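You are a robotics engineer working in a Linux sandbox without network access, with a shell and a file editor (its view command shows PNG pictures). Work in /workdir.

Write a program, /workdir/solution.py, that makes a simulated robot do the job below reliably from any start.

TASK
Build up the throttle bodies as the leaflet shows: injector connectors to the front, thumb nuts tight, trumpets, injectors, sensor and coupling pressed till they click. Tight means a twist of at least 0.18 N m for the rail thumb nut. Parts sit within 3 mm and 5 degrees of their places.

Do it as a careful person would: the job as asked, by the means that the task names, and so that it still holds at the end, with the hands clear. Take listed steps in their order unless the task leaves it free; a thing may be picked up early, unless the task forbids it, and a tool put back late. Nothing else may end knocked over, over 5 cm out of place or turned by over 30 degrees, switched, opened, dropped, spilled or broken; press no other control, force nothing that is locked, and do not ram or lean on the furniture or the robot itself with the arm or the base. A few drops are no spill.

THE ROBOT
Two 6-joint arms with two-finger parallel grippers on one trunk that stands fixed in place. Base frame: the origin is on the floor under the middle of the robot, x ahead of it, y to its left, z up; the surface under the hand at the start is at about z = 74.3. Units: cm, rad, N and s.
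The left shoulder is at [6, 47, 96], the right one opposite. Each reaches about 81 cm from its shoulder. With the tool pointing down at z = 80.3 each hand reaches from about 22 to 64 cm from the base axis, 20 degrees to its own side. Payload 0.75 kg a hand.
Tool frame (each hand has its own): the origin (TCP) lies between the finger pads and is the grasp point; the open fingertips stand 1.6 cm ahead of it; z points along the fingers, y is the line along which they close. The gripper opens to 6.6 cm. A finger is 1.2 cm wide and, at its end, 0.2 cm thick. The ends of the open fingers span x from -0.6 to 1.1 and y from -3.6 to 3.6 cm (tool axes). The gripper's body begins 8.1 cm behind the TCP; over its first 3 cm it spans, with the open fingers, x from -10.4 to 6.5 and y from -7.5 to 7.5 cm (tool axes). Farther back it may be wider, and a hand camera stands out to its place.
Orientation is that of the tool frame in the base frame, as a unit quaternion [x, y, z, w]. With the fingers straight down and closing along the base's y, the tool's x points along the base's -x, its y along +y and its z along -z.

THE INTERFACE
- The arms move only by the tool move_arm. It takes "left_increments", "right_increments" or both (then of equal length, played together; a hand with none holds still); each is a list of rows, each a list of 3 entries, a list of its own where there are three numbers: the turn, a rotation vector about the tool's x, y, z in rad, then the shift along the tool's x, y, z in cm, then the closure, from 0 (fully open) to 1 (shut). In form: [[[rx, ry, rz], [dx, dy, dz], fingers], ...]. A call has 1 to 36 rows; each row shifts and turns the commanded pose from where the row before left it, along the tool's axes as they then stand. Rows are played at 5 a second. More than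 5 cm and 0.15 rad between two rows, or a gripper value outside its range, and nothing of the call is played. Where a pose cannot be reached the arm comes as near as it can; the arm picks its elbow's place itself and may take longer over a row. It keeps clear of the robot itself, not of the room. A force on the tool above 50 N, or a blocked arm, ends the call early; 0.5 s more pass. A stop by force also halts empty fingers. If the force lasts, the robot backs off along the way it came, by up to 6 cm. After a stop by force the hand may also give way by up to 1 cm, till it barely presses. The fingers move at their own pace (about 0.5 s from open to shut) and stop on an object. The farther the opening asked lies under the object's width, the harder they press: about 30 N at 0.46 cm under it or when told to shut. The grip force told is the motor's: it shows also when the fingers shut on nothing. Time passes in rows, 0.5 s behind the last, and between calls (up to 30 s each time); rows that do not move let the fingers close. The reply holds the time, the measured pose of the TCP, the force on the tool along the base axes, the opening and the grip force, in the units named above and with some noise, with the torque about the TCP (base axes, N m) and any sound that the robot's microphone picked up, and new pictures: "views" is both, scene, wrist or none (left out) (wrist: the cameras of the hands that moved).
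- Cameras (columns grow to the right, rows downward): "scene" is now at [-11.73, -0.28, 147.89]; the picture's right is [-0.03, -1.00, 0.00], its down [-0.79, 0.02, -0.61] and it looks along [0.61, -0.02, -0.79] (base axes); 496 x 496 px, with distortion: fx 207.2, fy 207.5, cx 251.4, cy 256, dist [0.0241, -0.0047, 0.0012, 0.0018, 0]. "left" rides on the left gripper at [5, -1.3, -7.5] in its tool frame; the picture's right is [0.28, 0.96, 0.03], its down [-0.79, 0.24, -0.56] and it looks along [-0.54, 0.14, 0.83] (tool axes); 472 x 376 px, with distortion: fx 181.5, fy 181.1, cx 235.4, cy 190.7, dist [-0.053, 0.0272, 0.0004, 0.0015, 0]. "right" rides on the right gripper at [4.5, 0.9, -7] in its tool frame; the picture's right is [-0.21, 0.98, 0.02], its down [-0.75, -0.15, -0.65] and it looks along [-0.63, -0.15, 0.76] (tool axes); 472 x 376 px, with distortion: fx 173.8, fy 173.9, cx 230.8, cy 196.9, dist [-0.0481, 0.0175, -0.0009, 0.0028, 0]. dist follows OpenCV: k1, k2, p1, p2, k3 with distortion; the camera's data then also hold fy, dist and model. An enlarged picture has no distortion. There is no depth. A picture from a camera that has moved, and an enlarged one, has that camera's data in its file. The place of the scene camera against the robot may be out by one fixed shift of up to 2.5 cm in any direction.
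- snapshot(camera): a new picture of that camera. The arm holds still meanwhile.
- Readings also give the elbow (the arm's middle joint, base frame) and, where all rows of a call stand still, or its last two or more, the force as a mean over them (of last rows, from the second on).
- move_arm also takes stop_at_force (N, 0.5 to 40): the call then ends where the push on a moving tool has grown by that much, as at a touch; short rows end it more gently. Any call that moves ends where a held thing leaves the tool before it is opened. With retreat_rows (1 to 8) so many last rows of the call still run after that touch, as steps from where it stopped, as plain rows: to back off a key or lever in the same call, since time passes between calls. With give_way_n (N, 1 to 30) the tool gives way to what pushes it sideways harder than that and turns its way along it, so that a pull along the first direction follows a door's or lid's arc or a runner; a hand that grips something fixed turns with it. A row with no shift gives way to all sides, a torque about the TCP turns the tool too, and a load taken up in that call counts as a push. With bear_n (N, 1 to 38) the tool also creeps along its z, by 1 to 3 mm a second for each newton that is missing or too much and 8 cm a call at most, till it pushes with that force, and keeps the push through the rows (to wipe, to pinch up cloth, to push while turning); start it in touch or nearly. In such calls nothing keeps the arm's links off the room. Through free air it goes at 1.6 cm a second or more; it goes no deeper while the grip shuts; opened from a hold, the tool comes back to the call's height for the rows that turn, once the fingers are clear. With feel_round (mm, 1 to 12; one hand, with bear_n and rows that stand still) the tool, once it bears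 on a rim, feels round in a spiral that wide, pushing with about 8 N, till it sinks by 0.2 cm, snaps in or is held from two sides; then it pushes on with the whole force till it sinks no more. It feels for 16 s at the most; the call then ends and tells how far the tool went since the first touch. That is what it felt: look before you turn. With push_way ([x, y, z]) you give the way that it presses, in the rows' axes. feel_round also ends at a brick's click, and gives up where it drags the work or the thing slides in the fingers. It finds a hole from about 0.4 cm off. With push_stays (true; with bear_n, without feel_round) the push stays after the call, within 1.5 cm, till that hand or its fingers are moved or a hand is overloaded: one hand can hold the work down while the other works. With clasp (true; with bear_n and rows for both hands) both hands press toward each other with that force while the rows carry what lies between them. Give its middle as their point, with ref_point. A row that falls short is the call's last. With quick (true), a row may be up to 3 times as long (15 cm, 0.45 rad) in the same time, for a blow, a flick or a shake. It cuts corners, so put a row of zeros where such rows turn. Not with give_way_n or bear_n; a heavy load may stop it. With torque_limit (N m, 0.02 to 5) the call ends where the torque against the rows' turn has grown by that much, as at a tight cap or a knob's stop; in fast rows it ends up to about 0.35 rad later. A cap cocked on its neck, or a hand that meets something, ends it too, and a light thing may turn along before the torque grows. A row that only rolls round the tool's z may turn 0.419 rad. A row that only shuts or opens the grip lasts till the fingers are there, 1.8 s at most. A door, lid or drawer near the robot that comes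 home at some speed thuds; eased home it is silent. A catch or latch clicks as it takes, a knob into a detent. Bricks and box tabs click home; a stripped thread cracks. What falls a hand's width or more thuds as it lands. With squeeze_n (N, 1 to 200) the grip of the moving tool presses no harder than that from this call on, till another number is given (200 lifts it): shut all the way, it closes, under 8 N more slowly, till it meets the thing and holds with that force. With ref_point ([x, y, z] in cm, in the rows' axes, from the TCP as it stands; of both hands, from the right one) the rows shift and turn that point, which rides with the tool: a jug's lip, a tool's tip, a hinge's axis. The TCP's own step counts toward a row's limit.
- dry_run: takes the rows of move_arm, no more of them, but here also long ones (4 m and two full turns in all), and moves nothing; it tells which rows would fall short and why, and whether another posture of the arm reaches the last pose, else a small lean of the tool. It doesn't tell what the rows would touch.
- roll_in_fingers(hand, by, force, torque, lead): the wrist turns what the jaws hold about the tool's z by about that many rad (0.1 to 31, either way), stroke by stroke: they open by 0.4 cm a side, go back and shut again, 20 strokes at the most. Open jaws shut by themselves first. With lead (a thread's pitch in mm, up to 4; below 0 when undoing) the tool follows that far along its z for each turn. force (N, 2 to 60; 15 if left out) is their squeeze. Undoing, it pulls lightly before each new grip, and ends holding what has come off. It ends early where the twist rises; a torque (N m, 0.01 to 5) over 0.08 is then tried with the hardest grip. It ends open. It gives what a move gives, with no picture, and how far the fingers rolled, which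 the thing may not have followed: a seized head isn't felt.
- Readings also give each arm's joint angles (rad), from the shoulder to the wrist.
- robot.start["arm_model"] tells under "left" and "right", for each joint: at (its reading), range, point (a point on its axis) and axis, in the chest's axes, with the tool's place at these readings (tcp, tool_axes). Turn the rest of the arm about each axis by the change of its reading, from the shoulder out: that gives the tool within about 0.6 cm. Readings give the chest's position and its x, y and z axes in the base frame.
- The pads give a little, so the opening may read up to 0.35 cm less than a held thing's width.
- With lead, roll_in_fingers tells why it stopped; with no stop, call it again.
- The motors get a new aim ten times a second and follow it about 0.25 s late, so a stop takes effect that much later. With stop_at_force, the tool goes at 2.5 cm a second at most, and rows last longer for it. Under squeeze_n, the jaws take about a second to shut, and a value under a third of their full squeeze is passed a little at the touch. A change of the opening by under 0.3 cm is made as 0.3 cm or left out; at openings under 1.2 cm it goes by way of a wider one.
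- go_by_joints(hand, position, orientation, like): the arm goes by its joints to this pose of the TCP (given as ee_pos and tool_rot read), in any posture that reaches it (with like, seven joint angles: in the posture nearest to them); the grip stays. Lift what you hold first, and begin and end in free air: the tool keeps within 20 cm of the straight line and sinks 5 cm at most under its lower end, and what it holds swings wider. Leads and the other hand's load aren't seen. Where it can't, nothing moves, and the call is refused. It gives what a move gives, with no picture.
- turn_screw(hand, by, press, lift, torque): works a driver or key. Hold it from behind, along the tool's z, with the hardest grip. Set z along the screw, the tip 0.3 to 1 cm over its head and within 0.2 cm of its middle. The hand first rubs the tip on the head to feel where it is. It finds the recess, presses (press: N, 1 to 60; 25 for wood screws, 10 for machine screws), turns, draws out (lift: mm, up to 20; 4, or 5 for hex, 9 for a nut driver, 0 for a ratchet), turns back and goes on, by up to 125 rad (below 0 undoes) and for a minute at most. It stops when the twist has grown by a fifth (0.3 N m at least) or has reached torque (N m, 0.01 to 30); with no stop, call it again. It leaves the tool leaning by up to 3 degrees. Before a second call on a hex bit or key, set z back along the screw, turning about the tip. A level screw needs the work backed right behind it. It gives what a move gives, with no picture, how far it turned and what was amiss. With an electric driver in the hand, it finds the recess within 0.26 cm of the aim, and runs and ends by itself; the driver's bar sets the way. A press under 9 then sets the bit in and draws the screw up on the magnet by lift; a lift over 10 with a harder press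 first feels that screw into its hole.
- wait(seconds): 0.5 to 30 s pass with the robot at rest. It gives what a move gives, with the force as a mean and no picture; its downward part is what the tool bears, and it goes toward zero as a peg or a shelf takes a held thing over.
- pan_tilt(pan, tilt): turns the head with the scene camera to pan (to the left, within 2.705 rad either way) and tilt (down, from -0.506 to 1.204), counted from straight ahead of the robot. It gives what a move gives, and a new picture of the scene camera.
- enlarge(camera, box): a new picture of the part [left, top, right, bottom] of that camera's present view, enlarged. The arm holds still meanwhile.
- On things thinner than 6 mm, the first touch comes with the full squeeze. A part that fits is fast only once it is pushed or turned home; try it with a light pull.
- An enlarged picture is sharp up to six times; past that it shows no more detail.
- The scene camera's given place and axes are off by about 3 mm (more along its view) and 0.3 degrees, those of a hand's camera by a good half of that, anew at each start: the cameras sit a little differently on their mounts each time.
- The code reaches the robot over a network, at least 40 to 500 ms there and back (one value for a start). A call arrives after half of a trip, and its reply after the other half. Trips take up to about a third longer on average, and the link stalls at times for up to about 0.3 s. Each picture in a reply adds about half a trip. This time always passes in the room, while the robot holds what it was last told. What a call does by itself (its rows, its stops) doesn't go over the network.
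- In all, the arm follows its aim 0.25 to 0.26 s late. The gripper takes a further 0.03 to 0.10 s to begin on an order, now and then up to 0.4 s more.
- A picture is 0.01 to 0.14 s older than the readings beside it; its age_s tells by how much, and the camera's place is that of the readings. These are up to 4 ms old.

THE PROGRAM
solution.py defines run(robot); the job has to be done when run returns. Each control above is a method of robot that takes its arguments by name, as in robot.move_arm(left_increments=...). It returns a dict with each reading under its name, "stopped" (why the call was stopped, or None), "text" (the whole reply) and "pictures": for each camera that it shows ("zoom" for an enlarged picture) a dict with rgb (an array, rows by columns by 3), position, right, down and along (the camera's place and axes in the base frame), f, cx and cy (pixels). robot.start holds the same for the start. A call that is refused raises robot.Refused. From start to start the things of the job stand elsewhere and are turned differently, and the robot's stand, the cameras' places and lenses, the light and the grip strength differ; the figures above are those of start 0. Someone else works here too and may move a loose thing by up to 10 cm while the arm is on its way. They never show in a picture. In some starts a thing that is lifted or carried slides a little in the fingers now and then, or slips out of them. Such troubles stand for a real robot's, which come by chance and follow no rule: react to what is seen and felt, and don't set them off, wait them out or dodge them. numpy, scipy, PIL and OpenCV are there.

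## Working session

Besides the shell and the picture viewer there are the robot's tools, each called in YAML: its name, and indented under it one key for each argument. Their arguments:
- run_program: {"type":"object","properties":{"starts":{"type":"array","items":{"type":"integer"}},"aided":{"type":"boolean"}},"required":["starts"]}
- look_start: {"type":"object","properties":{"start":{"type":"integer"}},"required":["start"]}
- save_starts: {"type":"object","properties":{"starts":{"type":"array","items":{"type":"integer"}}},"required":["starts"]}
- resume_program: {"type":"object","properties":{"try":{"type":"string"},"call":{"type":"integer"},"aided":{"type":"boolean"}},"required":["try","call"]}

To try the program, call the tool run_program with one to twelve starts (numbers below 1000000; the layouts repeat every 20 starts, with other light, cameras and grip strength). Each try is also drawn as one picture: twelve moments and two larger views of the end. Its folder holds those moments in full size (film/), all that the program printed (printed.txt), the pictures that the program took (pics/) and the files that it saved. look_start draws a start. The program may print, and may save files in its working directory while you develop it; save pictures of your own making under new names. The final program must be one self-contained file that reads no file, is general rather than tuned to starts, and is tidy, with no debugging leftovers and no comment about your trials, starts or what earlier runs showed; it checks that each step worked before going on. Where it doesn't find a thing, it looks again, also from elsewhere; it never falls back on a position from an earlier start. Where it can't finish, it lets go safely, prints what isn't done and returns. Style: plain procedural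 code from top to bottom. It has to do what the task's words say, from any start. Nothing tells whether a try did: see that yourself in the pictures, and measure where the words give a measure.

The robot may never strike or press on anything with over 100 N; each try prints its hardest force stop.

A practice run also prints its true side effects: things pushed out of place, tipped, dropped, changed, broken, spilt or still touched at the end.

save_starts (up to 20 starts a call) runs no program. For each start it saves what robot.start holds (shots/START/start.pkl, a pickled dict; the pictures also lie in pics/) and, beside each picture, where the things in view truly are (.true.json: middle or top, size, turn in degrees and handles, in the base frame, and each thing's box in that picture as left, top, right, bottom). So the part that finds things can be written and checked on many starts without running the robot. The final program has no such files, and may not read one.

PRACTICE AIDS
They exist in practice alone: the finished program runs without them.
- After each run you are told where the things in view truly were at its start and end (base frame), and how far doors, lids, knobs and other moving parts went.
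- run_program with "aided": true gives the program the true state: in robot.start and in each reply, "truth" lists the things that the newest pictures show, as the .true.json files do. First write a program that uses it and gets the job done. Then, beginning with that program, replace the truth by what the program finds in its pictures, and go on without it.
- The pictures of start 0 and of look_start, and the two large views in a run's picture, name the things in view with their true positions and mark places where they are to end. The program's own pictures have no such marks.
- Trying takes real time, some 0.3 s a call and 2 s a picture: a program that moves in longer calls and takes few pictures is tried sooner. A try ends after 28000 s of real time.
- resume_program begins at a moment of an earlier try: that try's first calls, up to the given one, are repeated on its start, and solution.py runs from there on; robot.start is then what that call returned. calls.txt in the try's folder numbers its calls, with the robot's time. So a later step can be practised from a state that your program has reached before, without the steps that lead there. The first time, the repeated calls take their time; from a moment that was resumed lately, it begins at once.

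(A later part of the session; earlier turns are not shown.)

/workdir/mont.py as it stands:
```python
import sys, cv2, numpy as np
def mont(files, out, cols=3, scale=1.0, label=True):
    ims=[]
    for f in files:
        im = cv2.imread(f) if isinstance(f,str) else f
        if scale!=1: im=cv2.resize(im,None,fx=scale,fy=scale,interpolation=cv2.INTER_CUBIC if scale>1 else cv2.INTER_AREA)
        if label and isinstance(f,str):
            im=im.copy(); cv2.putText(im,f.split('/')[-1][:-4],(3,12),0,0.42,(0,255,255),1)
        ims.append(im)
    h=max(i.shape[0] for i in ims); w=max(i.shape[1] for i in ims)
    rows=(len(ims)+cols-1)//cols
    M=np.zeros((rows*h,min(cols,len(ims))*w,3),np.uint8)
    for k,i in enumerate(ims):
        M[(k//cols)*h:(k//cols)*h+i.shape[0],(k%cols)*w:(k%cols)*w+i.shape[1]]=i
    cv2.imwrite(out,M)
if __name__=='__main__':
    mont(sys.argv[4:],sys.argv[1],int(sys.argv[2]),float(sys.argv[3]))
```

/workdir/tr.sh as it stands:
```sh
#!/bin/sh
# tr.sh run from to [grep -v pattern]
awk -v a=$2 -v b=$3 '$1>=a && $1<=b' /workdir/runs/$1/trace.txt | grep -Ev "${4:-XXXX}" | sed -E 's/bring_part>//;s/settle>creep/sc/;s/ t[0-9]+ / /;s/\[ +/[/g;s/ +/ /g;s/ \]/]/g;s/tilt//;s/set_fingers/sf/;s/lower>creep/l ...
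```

```bash
cd /workdir && cat src/h_handle.py
```

```text
# ---------------------------------------------------------------- handling

def see_load(hand):
    """Fits the held part afresh, since it may have slid or swung in the fingers. A ring has to show outside both."""
    arm, tool = job.arms[hand], tool_pose(hand)
    part, part.pose = arm.load, held_pose(hand)
    if part.kind == 'ring':
        points = np.vstack([np.zeros((0, 3))] + rubber(close_up(hand, part, 1.5), centre_of(part)))
        ends = apply(tool, [(1, side * (finger_gap(hand) / 2 + 0.5), 1.3) for side in (1, -1)])
        pose, score = part.pose, all(np.sum(norm((points - end)[:, :2], axis=1) < 0.6) > 10 for end in ends)
    else:
        spread = [0.25, 0.1, 0.25, 0.015, 0.1, 0.05]
        pose, score = match(close_up(hand, part), part.kind, [part.pose], 0.7, spread, tool[:3, :3])
        if score < SURE + 0.08:
            swings = [nudge(np.r_[0, 0, 0, angle * DEG * tool[:3, 1]], apply(tool, (0.3, 0, 1))) @ part.pose
                      for angle in sorted(range(-48, 49, 8), key=abs)]
            swung, better = match(close_up(hand, part, 1.5), part.kind, swings, 1.5, spread, tool[:3, :3])
            if better > score + 0.05:
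                pose, score = swung, better
    if score < SURE - 0.07:
        raise Trouble(f'the {part.kind} is not in the fingers as it should be')
    part.pose, arm.grasp = pose, inverse(pose) @ tool


def see_rail(hand):
    """The hand's camera looks along the held rail, so the head's tells where it is lengthwise against the bank."""
    arm, tool = job.arms[hand], tool_pose(hand)
    across = close_up('scene', job.bank)
    seen, _ = match(across, 'bank', [level(job.bank.pose)], 1.0, [0.5, 0.5, 0.1, 0.002, 0.002, 0.05])
    across.pose = job.bank.pose @ inverse(seen) @ across.pose
    pose, _, _ = fit([screen(across, arm.load), close_up(hand, arm.load)], shape_of('rail'), arm.load.pose,
                     [1, 0.1, 0.2, 0.015, 0.06, 0.03], tool[:3, :3], reaches=(14, 12, 10, 8, 6, 4, 3, 2, 2))
    arm.load.pose, arm.grasp = pose, inverse(pose) @ tool


def see_loose(hand, part):
    """Fits a loose part afresh from close by, and makes sure that it lies on the face that it was thought to."""
    was = part.pose[2, 2]
    others = [shift(*centre_of(part)[:2]) @ pose for pose in resting_poses(part.kind, job.table)
              if abs(pose[2, 2] - was) > 0.5]
    guesses = [shift(z=rise) @ part.pose for rise in (0, 0.6, -0.6)] + others
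    part.pose, score = match(close_up(hand, part, 1.2), part.kind, guesses, 1.5, [0.8, 0.8, 0.3, 0.01, 0.01, 0.15])
    if score < SURE:
        forget(part)
        raise Trouble(f'the {part.kind} is not where it was')
    if abs(part.pose[2, 2] - was) > 0.5:
        raise Trouble(f'the {part.kind} lies on another face')


def grip(way):
    """Takes hold of a part in a planned way, after a look at it from above."""
    part, data, hand, grasp, arm = way.part, way.data, way.hand, way.grasp, job.arms[way.hand]
    park(HANDS[hand == 'left'])
    arm.closure = 1 - max(data.opening, 4.5) / OPEN
    back = unit(UP - (part.pose @ grasp)[:3, 2])
    travel(hand, backed_off(hand, part.pose @ grasp, 5 * back))
    see_loose(hand, part)
    arm.closure = 1 - data.opening / OPEN
    settle(hand, shift(*3 * back) @ part.pose @ grasp, within=0.3, slack=0.6)
    settle(hand, shift(*(data.bite + 0.7) * back) @ part.pose @ grasp, within=0.2, slack=0.3)
    if part.kind == 'ring':
        lower(hand, part.pose, grasp, -1.5)
    else:
        settle(hand, part.pose @ grasp, within=0.15)
    if part.kind == 'ring' or touching(hand):
        relax(hand)
    set_fingers(hand, data.width * job.scale if part.kind == 'ring' else 0)
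    if abs(finger_gap(hand) + 0.15 - data.width * job.scale) > 0.55 or finger_gap(hand) < 0.3:
        raise Trouble(f'the fingers missed the {part.kind}')
    arm.load, part.seat = part, None
    arm.grasp = grasp if part.kind == 'ring' else inverse(part.pose) @ tool_pose(hand)


def pick(way):
    """Grips a part, lifts it and checks that it came along."""
    grip(way)
    creep(way.hand, shift(z=4 if way.part.kind == 'ring' else max(2.5, way.data.entry + 1)) @ tool_pose(way.hand))
    see_load(way.hand)


def lower(hand, goal, grasp, least=-0.6):
    """Lowers a frame that rides with the tool toward a pose until it bears on something; gives its height there."""
    heights = [np.inf, np.inf]
    while True:
        heights.append((tool_pose(hand) @ inverse(grasp) - goal)[2, 3])
        if heights[-3] - heights[-1] < 0.12 or heights[-1] < least or touching(hand):
            return heights[-1]
        creep(hand, shift(z=heights[-1] - 0.35) @ goal @ grasp, inverse(grasp)[:3, 3])


def seek(hand, goal, entered):
    """Dabs the load down at points ever farther round its goal; tells whether it has sunk below a height.

    An injector stops short of home, as it cannot be turned any more once it has clicked.
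    """
    arm = job.arms[hand]
    foot, twirl = inverse(arm.grasp)[:3, 3], (arm.load.kind == 'rail') / STUD_X[0]
    for dab in range(10):
        x, y, arc = 0.085 * np.sqrt(dab) * np.array([np.cos(2.4 * dab), np.sin(2.4 * dab), np.sin(4 * dab)])
        spot = shift(x, y) @ goal @ turn(z=twirl * arc)
        if dab:
            creep(hand, shift(z=(held_pose(hand) - goal)[2, 3] + 0.55) @ spot @ arm.grasp, foot)
        if lower(hand, spot, arm.grasp, 0.6 if arm.load.kind == 'injector' else -0.6) < entered or job.fastened:
            return True
    return False


def press(hand, most=42):
    """Pushes straight down, harder and harder, until something clicks or the fingers slide."""
    rest, height = job.arms[hand].aim, tool_pose(hand)[2, 3]
    push = -jacobian(hand, read_joints(hand), FINGERTIP)[2] / 100 / STIFFNESS
    for force in range(3, most + 1, 3):
        if job.fastened or norm(job.reply[hand + '_contact_force']) > 44 or tool_pose(hand)[2, 3] < height - 1.5:
            break
        command(hand, [rest + force * push] * 3)
    command(hand, [rest] * 2)


def draw_off(hand, gap):
    """Takes the strain off the arm, opens the fingers and draws them away."""
    relax(hand)
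    job.arms[hand].load = None
    set_fingers(hand, gap)
    creep(hand, shift(*3.5 * unit(UP - tool_pose(hand)[:3, 2])) @ tool_pose(hand))


def shed_rail(hand, rail):
    """Looks whether the rail that was just let go clings to a finger, and if so levers it off against the table."""
    tool, picture = tool_pose(hand), close_up(hand, rail)
    lying, clinging = (match(picture, 'rail', [pose], 1.2, [0.4, 0.4, 0.3, 0.05, 0.05, 0.05])[1]
                       for pose in (rail.pose, held_pose(hand)))
    if clinging > max(lying, SURE - 0.1):
        for pitch in (0.3, -0.3):
            glide(hand, shift(z=-2) @ tool @ turn(y=pitch))
        glide(hand, tool)


def put_down(hand, shunned=(), hands=HANDS):
    """Sets the load down on the table; as it hangs in the fingers, if the arm cannot bring it into any goal's pose."""
    part, grasp = job.arms[hand].load, job.arms[hand].grasp
    goals = free_goals(part, shunned, hands)
    as_held = shift(z=job.table - apply(part.pose, shape_of(part.kind).cloud)[:, 2].min()) @ part.pose
    goal = best_goal(hand, goals + [(shift(*(pose - as_held)[:2, 3]) @ as_held, cost + 50) for pose, cost in goals])
    if goal is None:
        raise Trouble(f'there is no free place for the {part.kind}')
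    travel(hand, backed_off(hand, goal @ grasp, 2.5 * UP))
    settle(hand, shift(z=0.9) @ goal @ grasp, within=0.3, slack=0.3)
    if part.kind != 'ring':
        lower(hand, goal, grasp)
    part.pose = goal
    draw_off(hand, PARTS[part.kind].opening)
    if part.kind == 'rail':
        shed_rail(hand, part)


def tow(way):
    """Draws a far ring nearer just over the table, since leaning fingers keep no safe hold of it."""
    step = (way.goal - way.part.pose)[:3, 3]
    grip(way)
    start = tool_pose(way.hand)
    follow(way.hand, [joints_for(way.hand, shift(*k / 8 * step + min(k, 2) * 0.4 * UP) @ start) for k in range(1, 9)])
    way.part.pose = way.goal
    draw_off(way.hand, way.data.opening)


def insert(hand, seat):
    """Sets the load into or onto a seat on the bank and lets go; sensor and coupling are pressed home at once."""
    arm, part = job.arms[hand], job.arms[hand].load
    data = PARTS[part.kind]
    entry = data.entry * job.scale
    for attempt in range(5):
        above = backed_off(hand, job.bank.pose @ seat @ arm.grasp, (entry + 2) * UP)
        (glide if attempt else travel)(hand, above)
        part.pose = held_pose(hand)
        see_bank(hand)
        see_load(hand)
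        if part.kind == 'rail':
            see_rail(hand)
        goal, foot = job.bank.pose @ seat, inverse(arm.grasp)[:3, 3]
        change = step_of(backed_off(hand, goal @ arm.grasp, (entry + 2) * UP) @ inverse(above))
        if norm(change[3:]) > 8 * DEG and best_goal(hand, [(goal, 0)]) is None:
            raise Trouble(f'the {part.kind} has swung in the fingers')
        if norm(change[3:5]) > (1.5 + attempt) * DEG:
            continue
        settle(hand, shift(z=entry + 0.5) @ goal @ arm.grasp, foot, within=0.1, slack=0.2)
        entered = seek(hand, goal, data.entered * job.scale)
        if entered and part.kind in ('sensor', 'coupling'):
            press(hand)
            entered = job.fastened or (held_pose(hand) - goal)[2, 3] < 0.7
        if entered or job.fastened:
            part.pose = held_pose(hand)
            part.seat = seat if job.fastened else inverse(job.bank.pose) @ part.pose
            return draw_off(hand, data.opening)
        creep(hand, shift(z=entry + 1.2) @ goal @ arm.grasp)
    raise Trouble(f'the {part.kind} does not go onto its seat')
```

```bash
cd /workdir && cat src/j_run.py
```

```text
# ---------------------------------------------------------------- the job

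STEPS = ([('sensor', (*SENSOR_XY, 2.4))] + [('injector', (x, RAIL_Y, 2.4)) for x in BODY_X]
         + [('rail', (0, RAIL_Y, 6.8))] + [('nut', (x, RAIL_Y, 8.8)) for x in STUD_X[::-1]]
         + [('coupling', (0, RAIL_Y, 8.8))] + [('ring', (x, BODY_Y, 6.3)) for x in BODY_X[::-1]]
         + [(size + ' trumpet', (x, BODY_Y, 7.0)) for size, x in zip(('short', 'long', 'short'), BODY_X[::-1])])


def holder():
    return next((hand for hand in HANDS if job.arms[hand].load), None)


def part_on(kind, seat):
    mounted = [part for part in things_of(kind) if part.seat is not None]
    return next((part for part in mounted if norm((part.seat - seat)[:2, 3]) < 3), None)


def set_aside(part, shunned=(), hands=HANDS):
    """Takes a part to a free place; if it is hemmed in, a neighbour on the robot's side instead."""
    if not holder():
        goals, place = free_goals(part, shunned, hands), centre_of(part)[:2]
        best = plan(part, goals)
        if best.cost == np.inf:
            best = plan(part, tow_goals(part) if part.kind == 'ring' else goals, far=True)
            if best.cost < np.inf and part.kind == 'ring':
                return tow(best)
        lane = place + np.arange(20)[:, None] * unit(shoulder(nearest_hand(place))[:2] - place)
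        for other in sorted(loose_parts(), key=lambda thing: norm(centre_of(thing)[:2] - lane[6])):
            near = norm(centre_of(other)[:2] - lane[6]) < shape_of(other.kind).radius + 14
            if best.cost == np.inf and near and other is not part:
                shunned, hands = [*shunned, lane], HANDS
                best = plan(other, free_goals(other, shunned))
        if best.cost == np.inf:
            raise Trouble(f'no hand gets hold of the {part.kind}')
        pick(best)
    put_down(holder(), shunned, hands)


def bring_bank():
    """One round of drawing the bank to where both hands reach all its seats; tells whether it stands there."""
    survey(PARTS)
    if len(bank_path(0)) < 5:
        return True
    delay, swept, blockers = slide_plan()
    if blockers or holder():
        set_aside(max(blockers, key=lambda part: shape_of(part.kind).centre[2], default=None), swept)
    else:
        slide_bank(delay)
    return False


def bring_part(parts, seat):
    """Brings the handiest of some parts to a seat, or to a better place on the table if no grasp serves for both."""
    kind, goal = parts[0].kind, None
    if not holder():
        best = min((plan(part, seat_goals(kind, seat)) for part in parts), key=lambda option: option.cost)
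        if best.cost < np.inf:
            pick(best)
    if holder() and job.arms[holder()].load.kind == kind:
        goal = best_goal(holder(), seat_goals(kind, seat))
    if goal is None:
        set_aside(parts[0])
    else:
        insert(holder(), inverse(job.bank.pose) @ goal)


def bring_ring(rings, seat):
    """Brings the handiest ring to a neck, or else nearer to a hand that reaches the neck."""
    hands = neck_hands(seat)
    if not holder():
        best = min((plan(ring, [(ring.pose, 0)], hands) for ring in rings), key=lambda option: option.cost)
        if best.cost < np.inf:
            pick(best)
    if holder() in hands and job.arms[holder()].load.kind == 'ring':
        place_ring(holder(), seat)
    else:
        set_aside(min(rings, key=lambda ring: norm(centre_of(ring) - shoulder(hands[-1]))), hands=hands)


def mount(kind, seat):
    """One round of work on a seat; tells whether its part is home."""
    part = part_on(kind, seat)
    if part is None or job.shaken:
        survey()
    if part is None:
        if not loose_parts(kind):
            survey([kind])
        if not loose_parts(kind):
            raise Trouble(f'no {kind} is to be found')
        (bring_ring if kind == 'ring' else bring_part)(loose_parts(kind), seat)
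        return False
    if kind == 'ring':
        return check_ring(part, seat)
    if job.fastened and kind != 'injector':
        return True
    hand, axes = inspect(part, seat)
    height, tilt = (part.seat - seat)[2, 3], np.arccos(min(part.seat[2, 2], 1))
    spin = abs(bearing(part.seat[:, 0])) if kind == 'injector' else 0
    if job.fastened and spin < 4.5 * DEG:
        return True
    if job.fastened or height > PARTS[kind].entered + 0.2 or tilt > 12 * DEG or spin > 25 * DEG:
        bring_part([part], seat)
    elif kind == 'nut':
        return tighten(hand, seat)
    elif kind == 'rail':
        return True
    else:
        push_home(hand, axes, part, seat)
    return False


def recover(hand):
    """After a mishap: lets go of whatever is not safely held, and takes the hand up into free air."""
    arm = job.arms[hand]
    if tool_pose(hand)[2, 3] > job.table + 24 and arm.load is None:
        return anchor(hand)
    relax(hand)
    if arm.load and arm.load.seat is None:
        try:
            see_load(hand)
        except Trouble:
            if finger_gap(hand) > 0.5:
                put_down(hand)
            else:
                forget(arm.load)
            arm.load = None
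    else:
        arm.load = None
        set_fingers(hand, finger_gap(hand) + 1.5)
    glide(hand, raised(hand, tool_pose(hand), np.clip(job.table + 18 - tool_pose(hand)[2, 3], 1, 8)))
    anchor(hand)


def persist(step, *arguments, rounds=14):
    """Repeats a round of work until it is done, recovering from mishaps; tells whether it got done."""
    for _ in range(rounds):
        try:
            if step(*arguments):
                return True
        except (Trouble, job.robot.Refused) as trouble:
            print(f'Trying again: {trouble}')
            job.shaken = True
            for hand in HANDS:
                try:
                    recover(hand)
                except (Trouble, job.robot.Refused) as trouble:
                    print(f'While recovering: {trouble}')
    return False


def prepare():
    """Finds the bank and calibrates the arms on it."""
    clear_view()
    job.bank = Record(kind='bank', pose=find_bank(table_views()), seat=np.eye(4))
    job.things = [job.bank]
    calibrate()
    return True


def build(kind, place):
    seat, job.fastened = shift(*np.array(place) * job.scale), False
    if not persist(mount, kind, seat):
        return False
    part_on(kind, seat).seat = seat
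    return True


def stand_back():
    """Sets down whatever is still held and takes both hands away."""
    if holder():
        put_down(holder())
    for hand in HANDS:
        park(hand)
    return True


def run(robot):
    set_up(robot)
    undone = list(STEPS)
    if persist(prepare, rounds=3) and persist(bring_bank):
        while undone and build(*undone[0]):
            undone.pop(0)
    if job.things:
        persist(stand_back, rounds=3)
    print('Not mounted: ' + ', '.join(kind for kind, _ in undone) if undone else 'All parts are mounted.')
```

```bash
cd /workdir && cat src/f_survey.py; for s in 254 258 246; do ./tr.sh 048_start$s 0 9999 | tail -32 | cut -c1-170 | head -14; done
```

```text
# ---------------------------------------------------------------- finding things

# Per kind: how many there are, the colour that gives it away, and how it may lie: (tilt, roll, height, turns to try).
LOOKS = {
    'bank': (1, 'k', [(0, 0, -3, 60), (0, 0, 0, 60), (0, 0, 3, 60)]),
    'rail': (1, 'r', [(0, 0, 0, 45), (90, 0, 0, 60)]),
    'long trumpet': (1, 'y', [(0, 0, 0, 1), (180, 0, 0, 1), (85, 0, 0, 30)]),
    'short trumpet': (2, 'b', [(0, 0, 0, 1), (180, 0, 0, 1), (83, 0, 0, 30)]),
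    'ring': (3, 'o', [(0, 0, 0, 1)]),
    'injector': (3, 'g', [(0, 0, 0.6, 24), (90, 90, 0, 30), (90, -90, 0, 30)]),
    'sensor': (1, 'y', [(0, 0, 0.6, 1), (90, 0, 0, 30)]),
    'coupling': (1, 'y', [(0, 0, 0, 1), (90, 0, 0, 30)]),
    'nut': (2, 'k', [(0, 0, 0, 1), (180, 0, 0, 1), (90, 0, 0, 20)]),
}
PEGS = ('sensor', 'injector')


def things_of(kind):
    return [thing for thing in job.things if thing.kind == kind]


def loose_parts(*kinds):
    return [thing for thing in job.things if thing.seat is None and thing.kind in (kinds or LOOKS)]


def forget(thing):
    job.things = [other for other in job.things if other is not thing]


def centre_of(thing):
    return apply(thing.pose, shape_of(thing.kind).centre)


def screen(picture, *left_out):
    """Tells a picture what may stand in the way: the other things and the hands."""
    picture.screens = [(shape_of(thing.kind), thing.pose) for thing in job.things
                       if not any(thing is other for other in left_out)]
    if picture.camera in HANDS:
        picture.screens.append((finger_shape(finger_gap(picture.camera) - 0.1), tool_pose(picture.camera)))
    else:
        picture.screens += [(shape(finger_gap(hand)), tool_pose(hand))
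                            for hand in HANDS for shape in (finger_shape, hand_shape)]
    return picture


def close_up(camera, thing, margin=0.6):
    return screen(zoom(camera, centre_of(thing), shape_of(thing.kind).radius + margin), thing)


def move_bank(pose):
    for thing in job.things:
        if thing.seat is not None:
            thing.pose = pose @ thing.seat


def level(pose):
    return shift(*pose[:2, 3], job.table) @ turn(z=bearing(pose[:, 0]))


def bank_in(view):
    """The bank's pose and score in a picture of the head camera."""
    return match(screen(view, job.bank), 'bank', [level(job.bank.pose)], 2, [2, 2, 0.05, 0.002, 0.002, 0.1])


def see_bank(hand):
    """Fits the bank afresh, as this hand's camera has it. If that shows little of it, the head's has to agree."""
    pose, score = match(close_up(hand, job.bank), 'bank', [level(job.bank.pose)], 1.2, [1, 1, 0.5, 0.02, 0.02, 0.05])
    if score < SURE - 0.1:
        seen, score = bank_in(close_up('scene', job.bank))
        if score < SURE - 0.1 or norm((seen - pose)[:2, 3]) > 1.2:
            raise Trouble('the bank is not where it was')
    move_bank(pose)


def resting_poses(kind, floor):
    """The poses in which a thing may lie on a floor of this height."""
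    for tilt, roll, height, count in LOOKS[kind][2]:
        pose = turn(x=tilt * DEG) @ turn(z=roll * DEG) @ shift(*-shape_of(kind).centre)
        pose = shift(z=floor + height * job.scale - apply(pose, shape_of(kind).cloud)[:, 2].min()) @ pose
        yield from (turn(z=2 * np.pi * k / count) @ pose for k in range(count))


def patches(picture, kind):
    """The places on the table that show a thing's colour where no known thing accounts for it."""
    shape, colour, eye = shape_of(kind), LOOKS[kind][1], picture.pose[:3, 3]
    mask = (colour_maps(picture)[colour] > 0.5).astype(np.uint8)
    for body, pose in picture.screens:
        points = apply(pose, body.skin[~np.isin(body.colours, list('ksS')) | (colour == 'k')])
        for pixel, far in zip(np.clip(project(picture, points), -99, 999), norm(points - eye, axis=1)):
            cv2.circle(mask, (int(pixel[0]), int(pixel[1])), int((0.3 + body.mesh / 2) * picture.f / far + 1), 0, -1)
    _, _, stats, middles = cv2.connectedComponentsWithStats(cv2.morphologyEx(mask, cv2.MORPH_CLOSE, np.ones((3, 3))))
    places = at_height(picture, middles[1:], job.table + 1)
    shares = stats[1:, 4] * (norm(places - eye, axis=1) / picture.f / shape.mesh) ** 2 / np.sum(shape.colours == colour)
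    keep = (shares > 0.04) & (shares < 0.9) & (abs(places[:, :2] - (46, 0)) < (33, 72)).all(1)
    return places[keep][np.argsort(-shares[keep])][:10]


def identify(camera, kind, place):
    """Tries a kind's resting poses on a close-up of a place; gives the best one and its score."""
    shape = shape_of(kind)
    picture = screen(zoom(camera, place, shape.radius + 2), *things_of('bank') * (kind == 'bank'))
    on_plate = kind != 'bank' and (abs(apply(inverse(job.bank.pose), place)[:2]) < (14, 5)).all()
    guesses = []
    for pose in resting_poses(kind, job.table + 0.8 * on_plate):
        middle = apply(pose, shape.skin[shape.colours == LOOKS[kind][1]].mean(0))
        guesses.append(shift(*at_height(picture, project(picture, place), middle[2]) - middle) @ pose)
    depth = 3 if kind == 'bank' else 0.1
    pose, score = match(picture, kind, guesses, min(6, 0.8 * shape.radius), [3, 3, depth, 0.004, 0.004, 0.3])
    return pose, score * plainness(picture, shape, pose)


def find_bank(views):
    """Finds the bank by its black plate, wherever it stands."""
    for view in views:
        view.screens = []
    finds = [identify('scene', 'bank', place) for view in views for place in patches(view, 'bank')]
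    pose, score = max(finds, key=lambda find: find[1], default=(None, 0))
    if score < SURE:
        raise Trouble('the bank is not to be seen')
    return pose


def find_parts(views, kind):
    """Adds the missing parts of a kind that these views show."""
    finds, tried = [], []
    while len(things_of(kind)) < LOOKS[kind][0]:
        for view in views:
            for place in patches(screen(view), kind):
                if all(norm(place - other) > 1 for other in tried):
                    tried.append(place)
                    pose, score = identify(view.camera, kind, place)
                    doubt = 0.08 * (place[0] > 72) + 0.04 * (pose[2, 2] < 0.9)
                    finds.append((score - doubt, Record(kind=kind, pose=pose, seat=None)))
        finds = [(score, part) for score, part in finds if score > SURE
                 and all(norm(centre_of(part) - centre_of(thing)) > 1.5 for thing in job.things)]
        if not finds:
            return
        job.things.append(max(finds, key=lambda find: find[0])[1])


def find_rack():
    """The rack is under the injectors that stand in it."""
    feet = [part.pose[:3, 3] for part in things_of('injector') if part.pose[2, 2] > 0.9 and part.seat is None]
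    if len(feet) > 1 and not things_of('rack'):
        rack = Record(kind='rack', pose=level(shift(*np.mean(feet, 0)) @ turn(z=bearing(feet[1] - feet[0]))), seat=None)
        rack.pose, _ = match(close_up('scene', rack, 3), 'rack', [rack.pose], 4, [3, 3, 0.1, 0.004, 0.004, 0.05])
        job.things.append(rack)


def find_missing(views):
    for kind in list(LOOKS)[1:]:
        find_parts(views, kind)
        find_rack()
    return [kind for kind in LOOKS if len(things_of(kind)) < LOOKS[kind][0]]


def table_views():
    return [zoom('scene', (48, y, job.table), 28) for y in (0, 40, -40)]


def still_there(views, thing):
    """Checks a loose thing in the view that has it nearest the middle; one that is hidden there is trusted."""
    view = screen(min(views, key=lambda view: abs(project(view, centre_of(thing))[0] - view.rgb.shape[1] / 2)), thing)
    shape = shape_of(thing.kind)
    if in_view(view, shape, thing.pose, shape.skin[::5]).mean() < 0.15 or centre_of(thing)[0] < 23:
        return True
    return match(view, thing.kind, [thing.pose], 0.6, [0.5, 0.5, 0.1, 0.004, 0.004, 0.05])[1] > SURE


def survey(wanted=()):
    """Brings the list of things up to date. Where a wanted kind is short, the hands' cameras search the table too."""
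    for hand in HANDS:
        park(hand)
    views = table_views()
    pose, score = bank_in(views[0])
    if score < SURE + 0.08:
        pose = find_bank(views)
        pose = shift(*at_height(views[0], project(views[0], pose[:3, 3]), job.table) - pose[:3, 3]) @ pose
    move_bank(level(pose))
    job.shaken = False
    for part in loose_parts():
        if not any(part is arm.load for arm in job.arms.values()) and not still_there(views, part):
            forget(part)
    missing = find_missing(views)
    for (x, y), hand in product(((46, 8), (26, 18), (60, 30), (40, 56)), HANDS):
        if set(missing) & set(wanted):
            target = np.array([x, np.sign(SHOULDERS[hand][1]) * y, job.table])
            line = (target - SHOULDERS[hand])[:2]
            travel(hand, viewpoint(hand, target, bearing(line), min(norm(line), 50), 22, 0))
            missing = find_missing([zoom(hand, target, 40)])
            park(hand)


1012 PRINT Trying again: the bank is not to be seen
1017 SEE bank_in s bank [0.7 -0.11 0.01 0.02 0. -0.17] q 0.59
1018 SEE identify bank [30. -4.8 78.7] up 1.0 q 0.58
1024 PRINT Trying again: the bank is not to be seen
1029 SEE bank_in s bank [0.7 -0.1 0.01 0.02 0. -0.17] q 0.59
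1030 SEE identify bank [30. -4.8 78.7] up 1.0 q 0.58
1036 PRINT Trying again: the bank is not to be seen
1041 SEE bank_in s bank [0.7 -0.1 0.01 0.02 0. -0.17] q 0.59
1042 SEE identify bank [30. -4.8 78.7] up 1.0 q 0.58
1048 PRINT Trying again: the bank is not to be seen
1053 SEE bank_in s bank [0.7 -0.11 0.01 0.02 0. -0.17] q 0.59
1054 SEE identify bank [30. -4.8 78.7] up 1.0 q 0.58
1060 PRINT Trying again: the bank is not to be seen
1065 SEE bank_in s bank [0.7 -0.1 0.01 0.02 0. -0.17] q 0.59
960 PRINT Trying again: the bank is not to be seen
965 SEE bank_in s bank [0.44 -0.47 0. -0. -0. 0.65] q 0.55
966 SEE identify bank [30.2 -4.2 79.] up 1.0 q 0.57
971 PRINT Trying again: the bank is not to be seen
976 SEE bank_in s bank [0.44 -0.47 0. -0. -0. 0.66] q 0.55
977 SEE identify bank [30.2 -4.2 78.9] up 1.0 q 0.56
982 PRINT Trying again: the bank is not to be seen
987 SEE bank_in s bank [0.44 -0.47 0. -0. -0. 0.66] q 0.55
988 SEE identify bank [30.2 -4.2 79.] up 1.0 q 0.57
993 PRINT Trying again: the bank is not to be seen
998 SEE bank_in s bank [0.44 -0.47 0. -0. -0. 0.66] q 0.55
999 SEE identify bank [30.2 -4.2 78.9] up 1.0 q 0.57
1004 PRINT Trying again: the bank is not to be seen
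1009 SEE bank_in s bank [0.43 -0.5 0.01 0. -0.01 0.65] q 0.54
1101 PRINT Trying again: the bank is not to be seen
1106 SEE bank_in s bank [0.27 -0.7 0. 0.01 -0. 0.04] q 0.58
1107 SEE identify bank [29.4 -2.4 80.8] up 1.0 q 0.55
1113 PRINT Trying again: the bank is not to be seen
1118 SEE bank_in s bank [0.27 -0.7 -0. 0.01 -0. 0.01] q 0.58
1119 SEE identify bank [29.4 -2.4 80.7] up 1.0 q 0.56
1125 PRINT Trying again: the bank is not to be seen
1130 SEE bank_in s bank [0.27 -0.71 -0. 0.01 -0. 0.01] q 0.58
1131 SEE identify bank [29.4 -2.4 80.5] up 1.0 q 0.54
1137 PRINT Trying again: the bank is not to be seen
1142 SEE bank_in s bank [0.27 -0.7 -0. 0.01 -0. 0.03] q 0.58
1143 SEE identify bank [29.4 -2.4 80.5] up 1.0 q 0.54
1149 PRINT Trying again: the bank is not to be seen
1154 SEE bank_in s bank [0.27 -0.71 -0. 0.01 -0. 0.02] q 0.58
```

```bash
cd /workdir && cat dv.py | head -120; cat tr.sh pr.sh
```

```text
"""dev helpers: logging robot wrapper, drawing, truth"""
import os; os.environ['OMP_NUM_THREADS']='1'
import lib, pickle, time, re, copy
from lib import *
from mont import mont
cv2.setNumThreads(1)
np.set_printoptions(suppress=True,precision=2,linewidth=200)
NAMES={'throttle body bank':'bank','air pressure sensor':'sensor','green injector':'injector','fuel rail':'rail','rail thumb nut':'nut','fuel coupling':'coupling','trumpet seal ring':'ring','short intake trumpet':'short trumpet','long intake trumpet':'long trumpet'}
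def start_no(): return int(re.search(r'start(\d+)',os.getcwd()).group(1))
def draw(pic,items,up=2,spacing=3):
    im=cv2.resize(pic.rgb[:,:,::-1],None,fx=up,fy=up,interpolation=cv2.INTER_CUBIC)
    for it,(shape,pose) in enumerate(items):
        for u,v in (edge_samples(pic,shape,pose,spacing)[1]+.5)*up-.5: cv2.circle(im,(int(round(u*8)),int(round(v*8))),4,[(0,255,0),(255,0,255),(255,255,0)][it%3],-1,cv2.LINE_AA,3)
    return im
def slim(p): return Record(**{**vars(p),'maps':{},'screens':[]})
def state(): return copy.deepcopy({k:v for k,v in vars(job).items() if k not in('robot','shapes')})
def restore(st,robot=None):
    vars(job).clear(); vars(job).update(copy.deepcopy(st),shapes={},robot=robot)
def true_pose_of(t,scale):
    k=NAMES[t['name']]; c=np.array(t['centre'],float); old=job.scale; job.scale=scale; sh=shape_of(k); job.scale=old
    return shift(*c)@turn(z=t.get('yaw',0)*DEG)@shift(*-sh.centre)
LOG=dict(pics=[],states={},n=0,ims=[])
class Spy:
    def __init__(s,r,n0=0): s.r=r; s.start=r.start; s.Refused=r.Refused; LOG['n']=n0; s.truth=None
    def __getattr__(s,k):
        def f(**kw):
            LOG['n']+=1; r=getattr(s.r,k)(**kw)
            if r.get('truth'): s.truth=r['truth']
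            ex={a:b for a,b in r.items() if a not in KEYS and not re.match('(left|right)_|.*allow|.*times; it',a)}
            if ex or r.get('stopped'): note('EVENT',k,ex,r.get('stopped') or '')
            return r
        return f
KEYS={'stopped','text','t','pictures','truth','chest position','chest axes','head pan, tilt'}
def callers(n=3):
    import traceback
    return [f.name for f in traceback.extract_stack() if f.filename.endswith('lib.py') and f.name not in('command','follow','persist','build','<genexpr>','<listcomp>','<lambda>')][-n:]
def note(*a):
    TRACE.write(f"{LOG['n']} "+' '.join(map(str,a))+'\n'); TRACE.flush()
def spy_track():
    t0=lib.match
    def t(pic,kind,guesses,*a,**k):
        p,q=t0(pic,kind,guesses,*a,**k); sh=shape_of(kind); c=apply(guesses[0],sh.centre); who=(callers(1) or ['-'])[0]
        if who=='still_there' and q>SURE or who=='identify' and q<SURE-.05: return p,q
        if who=='identify': note('SEE',who,kind,apply(p,sh.centre).round(1),'up',p[2,2].round(1),'q',np.round(q,2)); return p,q
        note('SEE',who,pic.camera[0],kind,step_of(p@inverse(guesses[0]),c)*[1,1,1,57.3,57.3,57.3],'q',np.round(q,2))
        if who=='inspect': P=inverse(job.bank.pose)@p; note('SITS',kind,P[:3,3],np.degrees(P[:2,2]).round(1),np.degrees(bearing(P[:,0])).round(1))
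        rec=Record(n=LOG['n'],pic=slim(pic),kind=kind,guesses=guesses,pose=p,gap=finger_gap(pic.camera) if pic.camera in HANDS else 0,tool=tool_pose(pic.camera) if pic.camera in HANDS else None,things=[(x.kind,x.pose) for x in job.things if any(x.pose is b for a_,b in pic.screens)],args=(a,k),scale=job.scale,greys=job.greys,who=who,q=q)
        pickle.dump(rec,open(f"m{LOG['n']:04d}.pkl",'wb'))
        im=draw(pic,[(sh,p)],1,7); cv2.imwrite(f"v{LOG['n']:04d}.jpg",im if pic.camera=='scene' else im[::-1,::-1]); return p,q
    lib.match=t
def mark(name): LOG['states'][name]=(LOG['n'],state()); note('MARK',name); dump()
def dump(): pickle.dump(LOG,open('log.pkl','wb'))
def status(h,ref=None,tag=''):
    a=job.arms[h]; P=tool_pose(h)@inverse(a.grasp)
    print(tag,LOG['n'],step_of(P@inverse(ref),ref[:3,3])*[1,1,1,57.3,57.3,57.3],'F',np.round(job.reply.get(h+'_mean force',job.reply[h+'_contact_force'])),'gap',finger_gap(h),((a.aim-read_joints(h))*1000).round())
def from_truth(o):
    b=o['bank']; G=job.bank.pose@inverse(true_pose_of(b,job.scale)); job.bank.seat=np.eye(4); job.things=[job.bank]
    for t in o['truth']:
        k=NAMES.get(t['name'])
        if k and k!='bank':
            P=true_pose_of(t,job.scale)
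            if t.get('tilt',0)>60: P=P@shift(z=1.7)@turn(y=np.pi/2)@shift(z=-1.7)
            job.things.append(Record(kind=k,pose=G@P,seat=None))
    R=[t.pose for t in job.things if t.kind in('sensor','injector')]
    job.things.append(Record(kind='rack',pose=frame(R[0][:3,:3],np.mean([r[:3,3] for r in R],0)-[0,0,.6]),seat=None))
def of(k): return [t for t in job.things if t.kind==k]
def spy_moves(names=('creep',),full=False):
    p0=lib.play
    def p(rows,**k):
        try: p0(rows,**k)
        finally:
            import traceback
            fn=callers()
            for h in rows:
                a=job.arms[h]; P=tool_pose(h)@inverse(a.grasp) if a.load else tool_pose(h)@shift(*FINGERTIP)
                if job.bank: P=inverse(job.bank.pose)@P
                LOG.setdefault('q',[]).append((LOG['n'],h,fn[-3:],a.aim.copy(),read_joints(h),np.r_[job.reply.get(h+'_mean force',job.reply[h+'_contact_force']),job.reply[h+'_torque']]))
                tilt=np.degrees(np.arcsin(np.clip(P[:2,2],-1,1)))
                TRACE.write(f"{LOG['n']} t{job.reply['t']:.0f} {'>'.join(fn[-3:])} {h[0]} {a.load.kind if a.load else '-'} p{P[:3,3]} tilt{tilt.round(1)} yaw{np.degrees(bearing(P[:,0])):.1f} F{np.round(job.reply.get(h+'_mean force',job.reply[h+'_contact_force'])).astype(int)} gap{finger_gap(h)} g{job.reply[h+'_gripper_force']} T{job.reply[h+'_torque'][2]} {job.reply.get('heard') or ''}\n"); TRACE.flush()
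    lib.play=p
    global TRACE; TRACE=open('trace.txt','w'); lib.print=lambda *a:note('PRINT',*a)
def resume(robot,run,name):
    n,st=pickle.load(open(f'/workdir/runs/{run}/log.pkl','rb'))['states'][name]; robot=Spy(robot,n); restore(st,robot); job.reply={**job.reply,**robot.start}; spy_track(); spy_moves(); return robot
def whole(robot,first=-2,last=99):
    t0=time.time()
    if first<-1:
        spy_track(); spy_moves(); robot=Spy(robot); lib.set_up(robot); lib.persist(lib.prepare,rounds=3); mark('-2')
    if first<0:
        if not lib.persist(lib.bring_bank): print('BANK FAILED'); last=-1
        mark('-1')
    for k,(kind,place) in enumerate(STEPS):
        if first<=k<=last:
            ok=lib.build(kind,place); mark(str(k))
            if not ok: print('FAILED',k,kind); break
    lib.persist(lib.stand_back,rounds=3)
    print('done',LOG['n'],'real',round(time.time()-t0),'cpu',round(time.process_time()))
#!/bin/sh
# tr.sh run from to [grep -v pattern]
awk -v a=$2 -v b=$3 '$1>=a && $1<=b' /workdir/runs/$1/trace.txt | grep -Ev "${4:-XXXX}" | sed -E 's/bring_part>//;s/settle>creep/sc/;s/ t[0-9]+ / /;s/\[ +/[/g;s/ +/ /g;s/ \]/]/g;s/tilt//;s/set_fingers/sf/;s/lower>creep/lo/;s/mount>//' | cut -c1-140
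#!/bin/sh
# pr.sh runprefix : troubles per run, repeated ones folded
for d in /workdir/runs/$1*; do echo "== $(basename $d)"; awk '$2=="MARK"{m=$3} $2=="PRINT"{n=$1; $1=$2=""; sub(/ *Trying again: /,""); k=substr($0,1,70); if(k==last&&m==lm){c++}else{if(last!="")printf "%s; ",(c>1?" x"c:""); printf "[%s]%s %s",m,n,k; c=1; last=k; lm=m}} END{if(last!="")print (c>1?" x"c:"")}' $d/trace.txt | cut -c1-${2:-500}; done
```

```bash
cd /workdir && cat src/c_vision.py; rm -f tmp/a.png; python3 mont.py tmp/a.png 3 1 runs/048_start254/v1017.jpg runs/048_start258/v0965.jpg runs/048_start246/v1106.jpg
```

```text
# ---------------------------------------------------------------- pictures

HUES = {'r': (0, 10), 'o': (18, 10), 'y': (44, 14), 'g': (130, 40), 'b': (220, 25)}
SURE = 0.52


def given_pose(picture):
    """A camera's pose as the robot reports it."""
    axes = Rotation.from_matrix(np.c_[picture['right'], picture['down'], picture['along']])
    return frame(axes.as_matrix(), picture['position'])


def camera_pose(camera, given, errors):
    """Where a camera truly is, by the calibrated errors."""
    if camera == 'scene':
        return given @ turn(*errors)
    mount = job.arms[camera].mount
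    joints = inverse_kinematics(camera, given @ inverse(mount))
    return true_pose(camera, joints, errors) @ nudge(errors[16:], mount[:3, 3]) @ mount


def zoom(camera, point=None, radius=None, window=None):
    """An enlarged picture of the ball round a point, or of a window of the camera's view."""
    lens = job.lenses[camera]
    if window is None:
        given = given_pose(lens) if camera == 'scene' else read_pose(camera) @ job.arms[camera].mount
        ray = apply(inverse(camera_pose(camera, given, job.errors[camera])), point)
        depth, size = max(ray[2], 1.0), np.array(lens['rgb'].shape[1::-1])
        half = size / 2 * np.clip(2 * lens['f'] * radius * norm(ray) / depth ** 2 / size[1], 1 / 6, 1)
        flat = ray[:2] / depth
        middle = (lens['cx'], lens['cy']) + lens['f'] * flat * (1 + lens.get('dist', [0])[0] * min(flat @ flat, 1))
        middle = np.clip(middle, half, size - half)
        window = np.r_[middle - half, middle + half]
    shot = job.robot.enlarge(camera=camera, box=[float(v) for v in window])['pictures']['zoom']
    given = given_pose(shot)
    return Record(camera=camera, rgb=shot['rgb'], f=shot['f'], middle=np.array([shot['cx'], shot['cy']]), given=given,
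                  pose=camera_pose(camera, given, job.errors[camera]), maps={}, screens=[])


def project(picture, points):
    rays = apply(inverse(picture.pose), points)
    return picture.middle + picture.f * rays[..., :2] / np.maximum(rays[..., 2:], 1e-3)


def sight(picture, pixels):
    """The world directions of pixels."""
    flat = (np.asarray(pixels) - picture.middle) / picture.f
    return unit(flat @ picture.pose[:3, :2].T + picture.pose[:3, 2])


def at_height(picture, pixels, height):
    rays, eye = sight(picture, pixels), picture.pose[:3, 3]
    return eye + rays * (height - eye[2]) / np.minimum(rays[..., 2:], -1e-3)


def gradients(picture):
    if 'gradients' not in picture.maps:
        image = np.log(cv2.GaussianBlur(picture.rgb.astype(np.float32), (0, 0), 1.0) + 30)
        picture.maps['gradients'] = [cv2.Sobel(image, cv2.CV_32F, k, 1 - k, scale=1 / 8) for k in (1, 0)]
    return picture.maps['gradients']


def edge_maps(picture):
    """For eight directions, how well each pixel suits an edge with that normal."""
    if 'edges' not in picture.maps:
        gx, gy = gradients(picture)
        xx, xy, yy = (gx * gx).sum(2), (gx * gy).sum(2), (gy * gy).sum(2)
        across = [np.sqrt(abs(c * c * xx + 2 * c * s * xy + s * s * yy))
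                  for c, s in ((float(np.cos(a)), float(np.sin(a))) for a in np.arange(8) * np.pi / 8)]
        maps = []
        for k in range(8):
            strength = np.maximum(across[k] - 1.5 * across[k - 4] - 0.01, 0)
            strength = cv2.GaussianBlur(strength / (strength + 0.05), (0, 0), 2.0)
            maps.append(strength - 0.7 * cv2.blur(strength, (25, 25)))
        picture.maps['edges'] = maps
    return picture.maps['edges']


def colour_maps(picture):
    """How surely each pixel has each of the telling colours."""
    if 'colours' not in picture.maps:
        image = cv2.GaussianBlur((picture.rgb / job.greys[picture.camera]).astype(np.float32), (0, 0), 0.8)
        hue, saturation, value = cv2.split(cv2.cvtColor(image, cv2.COLOR_RGB2HSV))
        vivid = np.clip((saturation * value / (value + 0.15) - 0.12) / 0.15, 0, 1)
        maps = {colour: vivid * np.clip(3 - 2 * abs((hue - middle + 180) % 360 - 180) / width, 0, 1)
                for colour, (middle, width) in HUES.items()}
        dark = np.clip((0.6 - value) / 0.15, 0, 1)
        picture.maps['colours'] = dict(maps, k=dark * (1 - vivid), s=(1 - dark) * (1 - vivid))
    return picture.maps['colours']


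def in_view(picture, shape, pose, points):
    """Which points of a shape show: in the picture, and behind neither the shape nor one of the picture's screens."""
    world, eye = apply(pose, points), picture.pose[:3, 3]
    pixels = project(picture, world)
    shown = ((pixels > 2) & (pixels < np.array(picture.rgb.shape[1::-1]) - 3)).all(1)
    for body, place in [(shape, pose)] + picture.screens:
        near = shown & (norm(np.cross(unit(world - eye), apply(place, body.centre) - eye), axis=1) < body.radius)
        if near.any():
            back = inverse(place)
            shown[near] = ~hidden(body, apply(back, world[near]), apply(back, eye))
    return shown


def plainness(picture, shape, pose):
    """1 for a shape in plain view, less for one of which little shows."""
    return min(1, 0.4 + 2.5 * in_view(picture, shape, pose, shape.skin[::len(shape.skin) // 400 * 2 + 1]).mean())


def edge_samples(picture, shape, pose, spacing=4):
    """World points, pixels and pixel normals of the edges that a shape should show."""
    eye = apply(inverse(pose), picture.pose[:3, 3])
    pixel = norm(eye - shape.centre) / picture.f
    points, tangents = contour(shape, eye, max(1, round(3 * spacing * pixel / shape.mesh)))
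    shown = in_view(picture, shape, pose, points)
    world = apply(pose, points[shown])
    pixels = project(picture, world)
    run = project(picture, apply(pose, (points + pixel * tangents)[shown])) - pixels
    keep = norm(run, axis=1) > 0.25
    return world[keep], pixels[keep], unit(run[keep, ::-1] * (1, -1))


def nearest_edges(picture, pixels, normals, reach):
    """How far along each normal the likeliest edge lies, and its weight."""
    steps = np.arange(-reach, reach + 0.1, 0.5)
    x, y = ((pixels[:, k, None] + steps * normals[:, k, None]).astype(np.float32) for k in (0, 1))
    gx, gy = (cv2.remap(g, x, y, cv2.INTER_CUBIC) for g in gradients(picture))
    nx, ny = normals.T[:, :, None, None]
    across, along = norm(gx * nx + gy * ny, axis=2), norm(gx * ny - gy * nx, axis=2)
    left, mid, right = across[:, :-2], across[:, 1:-1], across[:, 2:]
    weight = ((mid >= left) & (mid > right) & (mid > 0.025) & (along[:, 1:-1] < 0.5 * mid)) * mid / (mid + 0.08)
    offset = steps[1:-1] + 0.25 * np.clip((left - right) / np.minimum(left - 2 * mid + right, -1e-9), -1, 1)
    best = np.arange(len(pixels)), (weight * np.exp(-0.5 * (offset / (0.6 * reach)) ** 2)).argmax(1)
    return offset[best], weight[best]


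def fit(pictures, shape, pose, spread, axes=np.eye(3), expected=None, reaches=(8, 6, 4, 3, 2, 2)):
    """Fits a pose to the edges in pictures. The spread tells how far it may shift along and turn about the axes.

    Gives the pose, the share of its edges that were found, and the information on a nudge about the shape's centre.
    """
    expected = pose if expected is None else expected
    both = np.kron(np.eye(2), axes)
    prior = both @ np.diag(1 / np.square(spread)) @ both.T
    for reach in reaches:
        pivot = apply(pose, shape.centre)
        rows = []
        for picture in pictures:
            world, pixels, normals = edge_samples(picture, shape, pose)
            if len(world):
                slopes = [((project(picture, apply(nudge(step, pivot), world)) - pixels) * normals).sum(1) / 1e-4
                          for step in 1e-4 * np.eye(6)]
                rows.append(np.array([*slopes, *nearest_edges(picture, pixels, normals, reach)]))
        if not rows:
            return pose, 0.0, prior
        rows = np.hstack(rows)
        slopes, offsets, step = rows[:6], rows[6], np.zeros(6)
        pull = prior @ step_of(expected @ inverse(pose), pivot)
        for width in (0.5, 0.5, 0.25, 0.25, 0.25):
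            weights = 0.3 * rows[7] / (1 + ((offsets - step @ slopes) / (width * reach)) ** 2) ** 2
            information = (slopes * weights) @ slopes.T + prior
            step = np.linalg.solve(information, slopes @ (weights * offsets) + pull)
        pose = nudge(step, pivot) @ pose
    return pose, np.mean((rows[7] > 0) & (abs(offsets - step @ slopes) < reaches[-1] / 2)), information


def best_shift(layers, reach, stride):
    """The pixel shift at which points collect most from their maps; a layer is (map, pixels, weight)."""
    reach = int(reach / stride + 1) * stride
    total = np.zeros((2 * reach // stride + 1,) * 2, np.float32)
    for image, pixels, weight in layers:
        if len(pixels):
            padded = cv2.copyMakeBorder(image, reach, reach, reach, reach, cv2.BORDER_CONSTANT)
            total += weight * sum(padded[v:v + 2 * reach + 1:stride, u:u + 2 * reach + 1:stride]
                                  for u, v in pixels.round().astype(int))
    return np.array(np.unravel_index(total.argmax(), total.shape))[::-1] * stride - reach, total.max()


def edge_layers(picture, shape, pose, spacing):
    _, pixels, normals = edge_samples(picture, shape, pose, spacing)
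    ways = np.round(bearing(normals.T) / (np.pi / 8)) % 8
    return [(image, pixels[ways == k], 1 / (len(pixels) + 5)) for k, image in enumerate(edge_maps(picture))]


def colour_layers(picture, shape, pose):
    maps = colour_maps(picture)
    picks = np.flatnonzero(np.isin(shape.colours, list(maps)))
    picks = picks[::len(picks) // 400 * 2 + 1]
    picks = picks[in_view(picture, shape, pose, shape.skin[picks])]
    pixels = [project(picture, apply(pose, shape.skin[picks[shape.colours[picks] == colour]])) for colour in maps]
    total = sum(np.sqrt(len(some)) for some in pixels) + 0.5
    return [(image, some, 1 / total / np.sqrt(len(some))) for image, some in zip(maps.values(), pixels) if len(some)]


def swing(picture, point, pixels):
    """The turn about the camera that moves a point's image by so many pixels."""
    eye = picture.pose[:3, 3]
    axis = np.cross(unit(point - eye), sight(picture, project(picture, point) + pixels))
    return nudge(np.r_[0, 0, 0, axis], eye)


def rubber(picture, place):
    """The patches of the rings' colour round a place, each as points a millimetre apart on its level.

    They have to be redder than what shows at the place itself, which may be the brass of a bore.
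    """
    points = place + np.mgrid[-7:7:0.1, -7:7:0.1, 0:1].T[0]
    pixels = project(picture, points).astype(np.float32)
    colours = cv2.remap(picture.rgb, pixels, None, cv2.INTER_LINEAR) / job.greys[picture.camera]
    redness = colours[..., 0] / (colours[..., 1] + 0.02)
    least = 1.25 * min(np.median(redness[norm(points - place, axis=2) < 1.4]), 1.4)
    orange = cv2.remap(colour_maps(picture)['o'], pixels, None, cv2.INTER_LINEAR)
    mask = ((orange > 0.5) & (redness > least)).astype(np.uint8)
    count, labels = cv2.connectedComponents(cv2.dilate(cv2.erode(mask, np.ones((3, 3))), np.ones((7, 7))))
    return [points[mask * labels == label] for label in range(1, count)]


def match_limp(picture, place, reach):
    """Looks for a ring that is out of round, as a hollow patch of its colour and size; gives its place, or None."""
    for points in sorted(rubber(picture, place + 0.4 * UP), key=lambda points: norm(points.mean(0) - place)):
        middle, sides, _ = cv2.minAreaRect(points[:, :2].astype(np.float32))
        hollow = 400 < len(points) < 68 * np.prod(sides)
        if hollow and 4 < max(sides) < 7.5 and min(sides) > 2 and norm(middle - place[:2]) < reach:
            return np.r_[middle, place[2]]
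    return None


def best_fit(picture, shape, guesses, reach, spread, axes):
    """Slides each guessed pose to where it suits best, and fits the first and the likeliest others."""
    starts, results = [], []
    for guess in guesses:
        centre = apply(guess, shape.centre)
        size = picture.f / norm(centre - picture.pose[:3, 3])
        layers = edge_layers(picture, shape, guess, np.clip(shape.radius * size / 12, 2, 8))
        layers += [(image, pixels, weight / 3) for image, pixels, weight in colour_layers(picture, shape, guess)]
        pixels, score = best_shift(layers, reach * size, 2)
        pose = shift(*(apply(swing(picture, centre, pixels), centre) - centre)) @ guess
        starts.append((score * plainness(picture, shape, pose), guess, pose))
    starts[1:] = sorted(starts[1:], key=lambda start: -start[0])
    reaches = np.round(np.geomspace(np.clip(shape.radius * size / 9, 4, 12), 3, 7))
    for _, guess, pose in starts[:5]:
        pose, found, _ = fit([picture], shape, pose, spread, axes, guess, reaches)
        score = np.sqrt(found * sum(weight * image[tuple(pixels.round().astype(int).T[::-1])].sum()
                                    for image, pixels, weight in colour_layers(picture, shape, pose)))
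        results.append((pose, score))
    return max(results, key=lambda result: result[1] * (1.1 if result[0][2, 2] > 0.9 else 1))


def match(picture, kind, guesses, reach, spread, axes=np.eye(3)):
    """Looks for a thing within so many cm of some guessed poses; gives the best pose and a score from 0 to 1."""
    pose, score = best_fit(picture, shape_of(kind), guesses, reach, spread, axes)
    if kind == 'injector' and picture.camera in HANDS:
        spins = [pose @ turn(z=spin * DEG) for spin in sorted(range(-48, 49, 8), key=abs)]
        pose, score = best_fit(picture, shape_of(kind), spins, 0.3, spread, axes)
    if kind == 'ring' and score < SURE + 0.13:
        place = match_limp(picture, guesses[0][:3, 3], reach + 1)
        if place is not None:
            pose, score = frame(guesses[0][:3, :3], place), SURE + 0.13
    return pose, score
```

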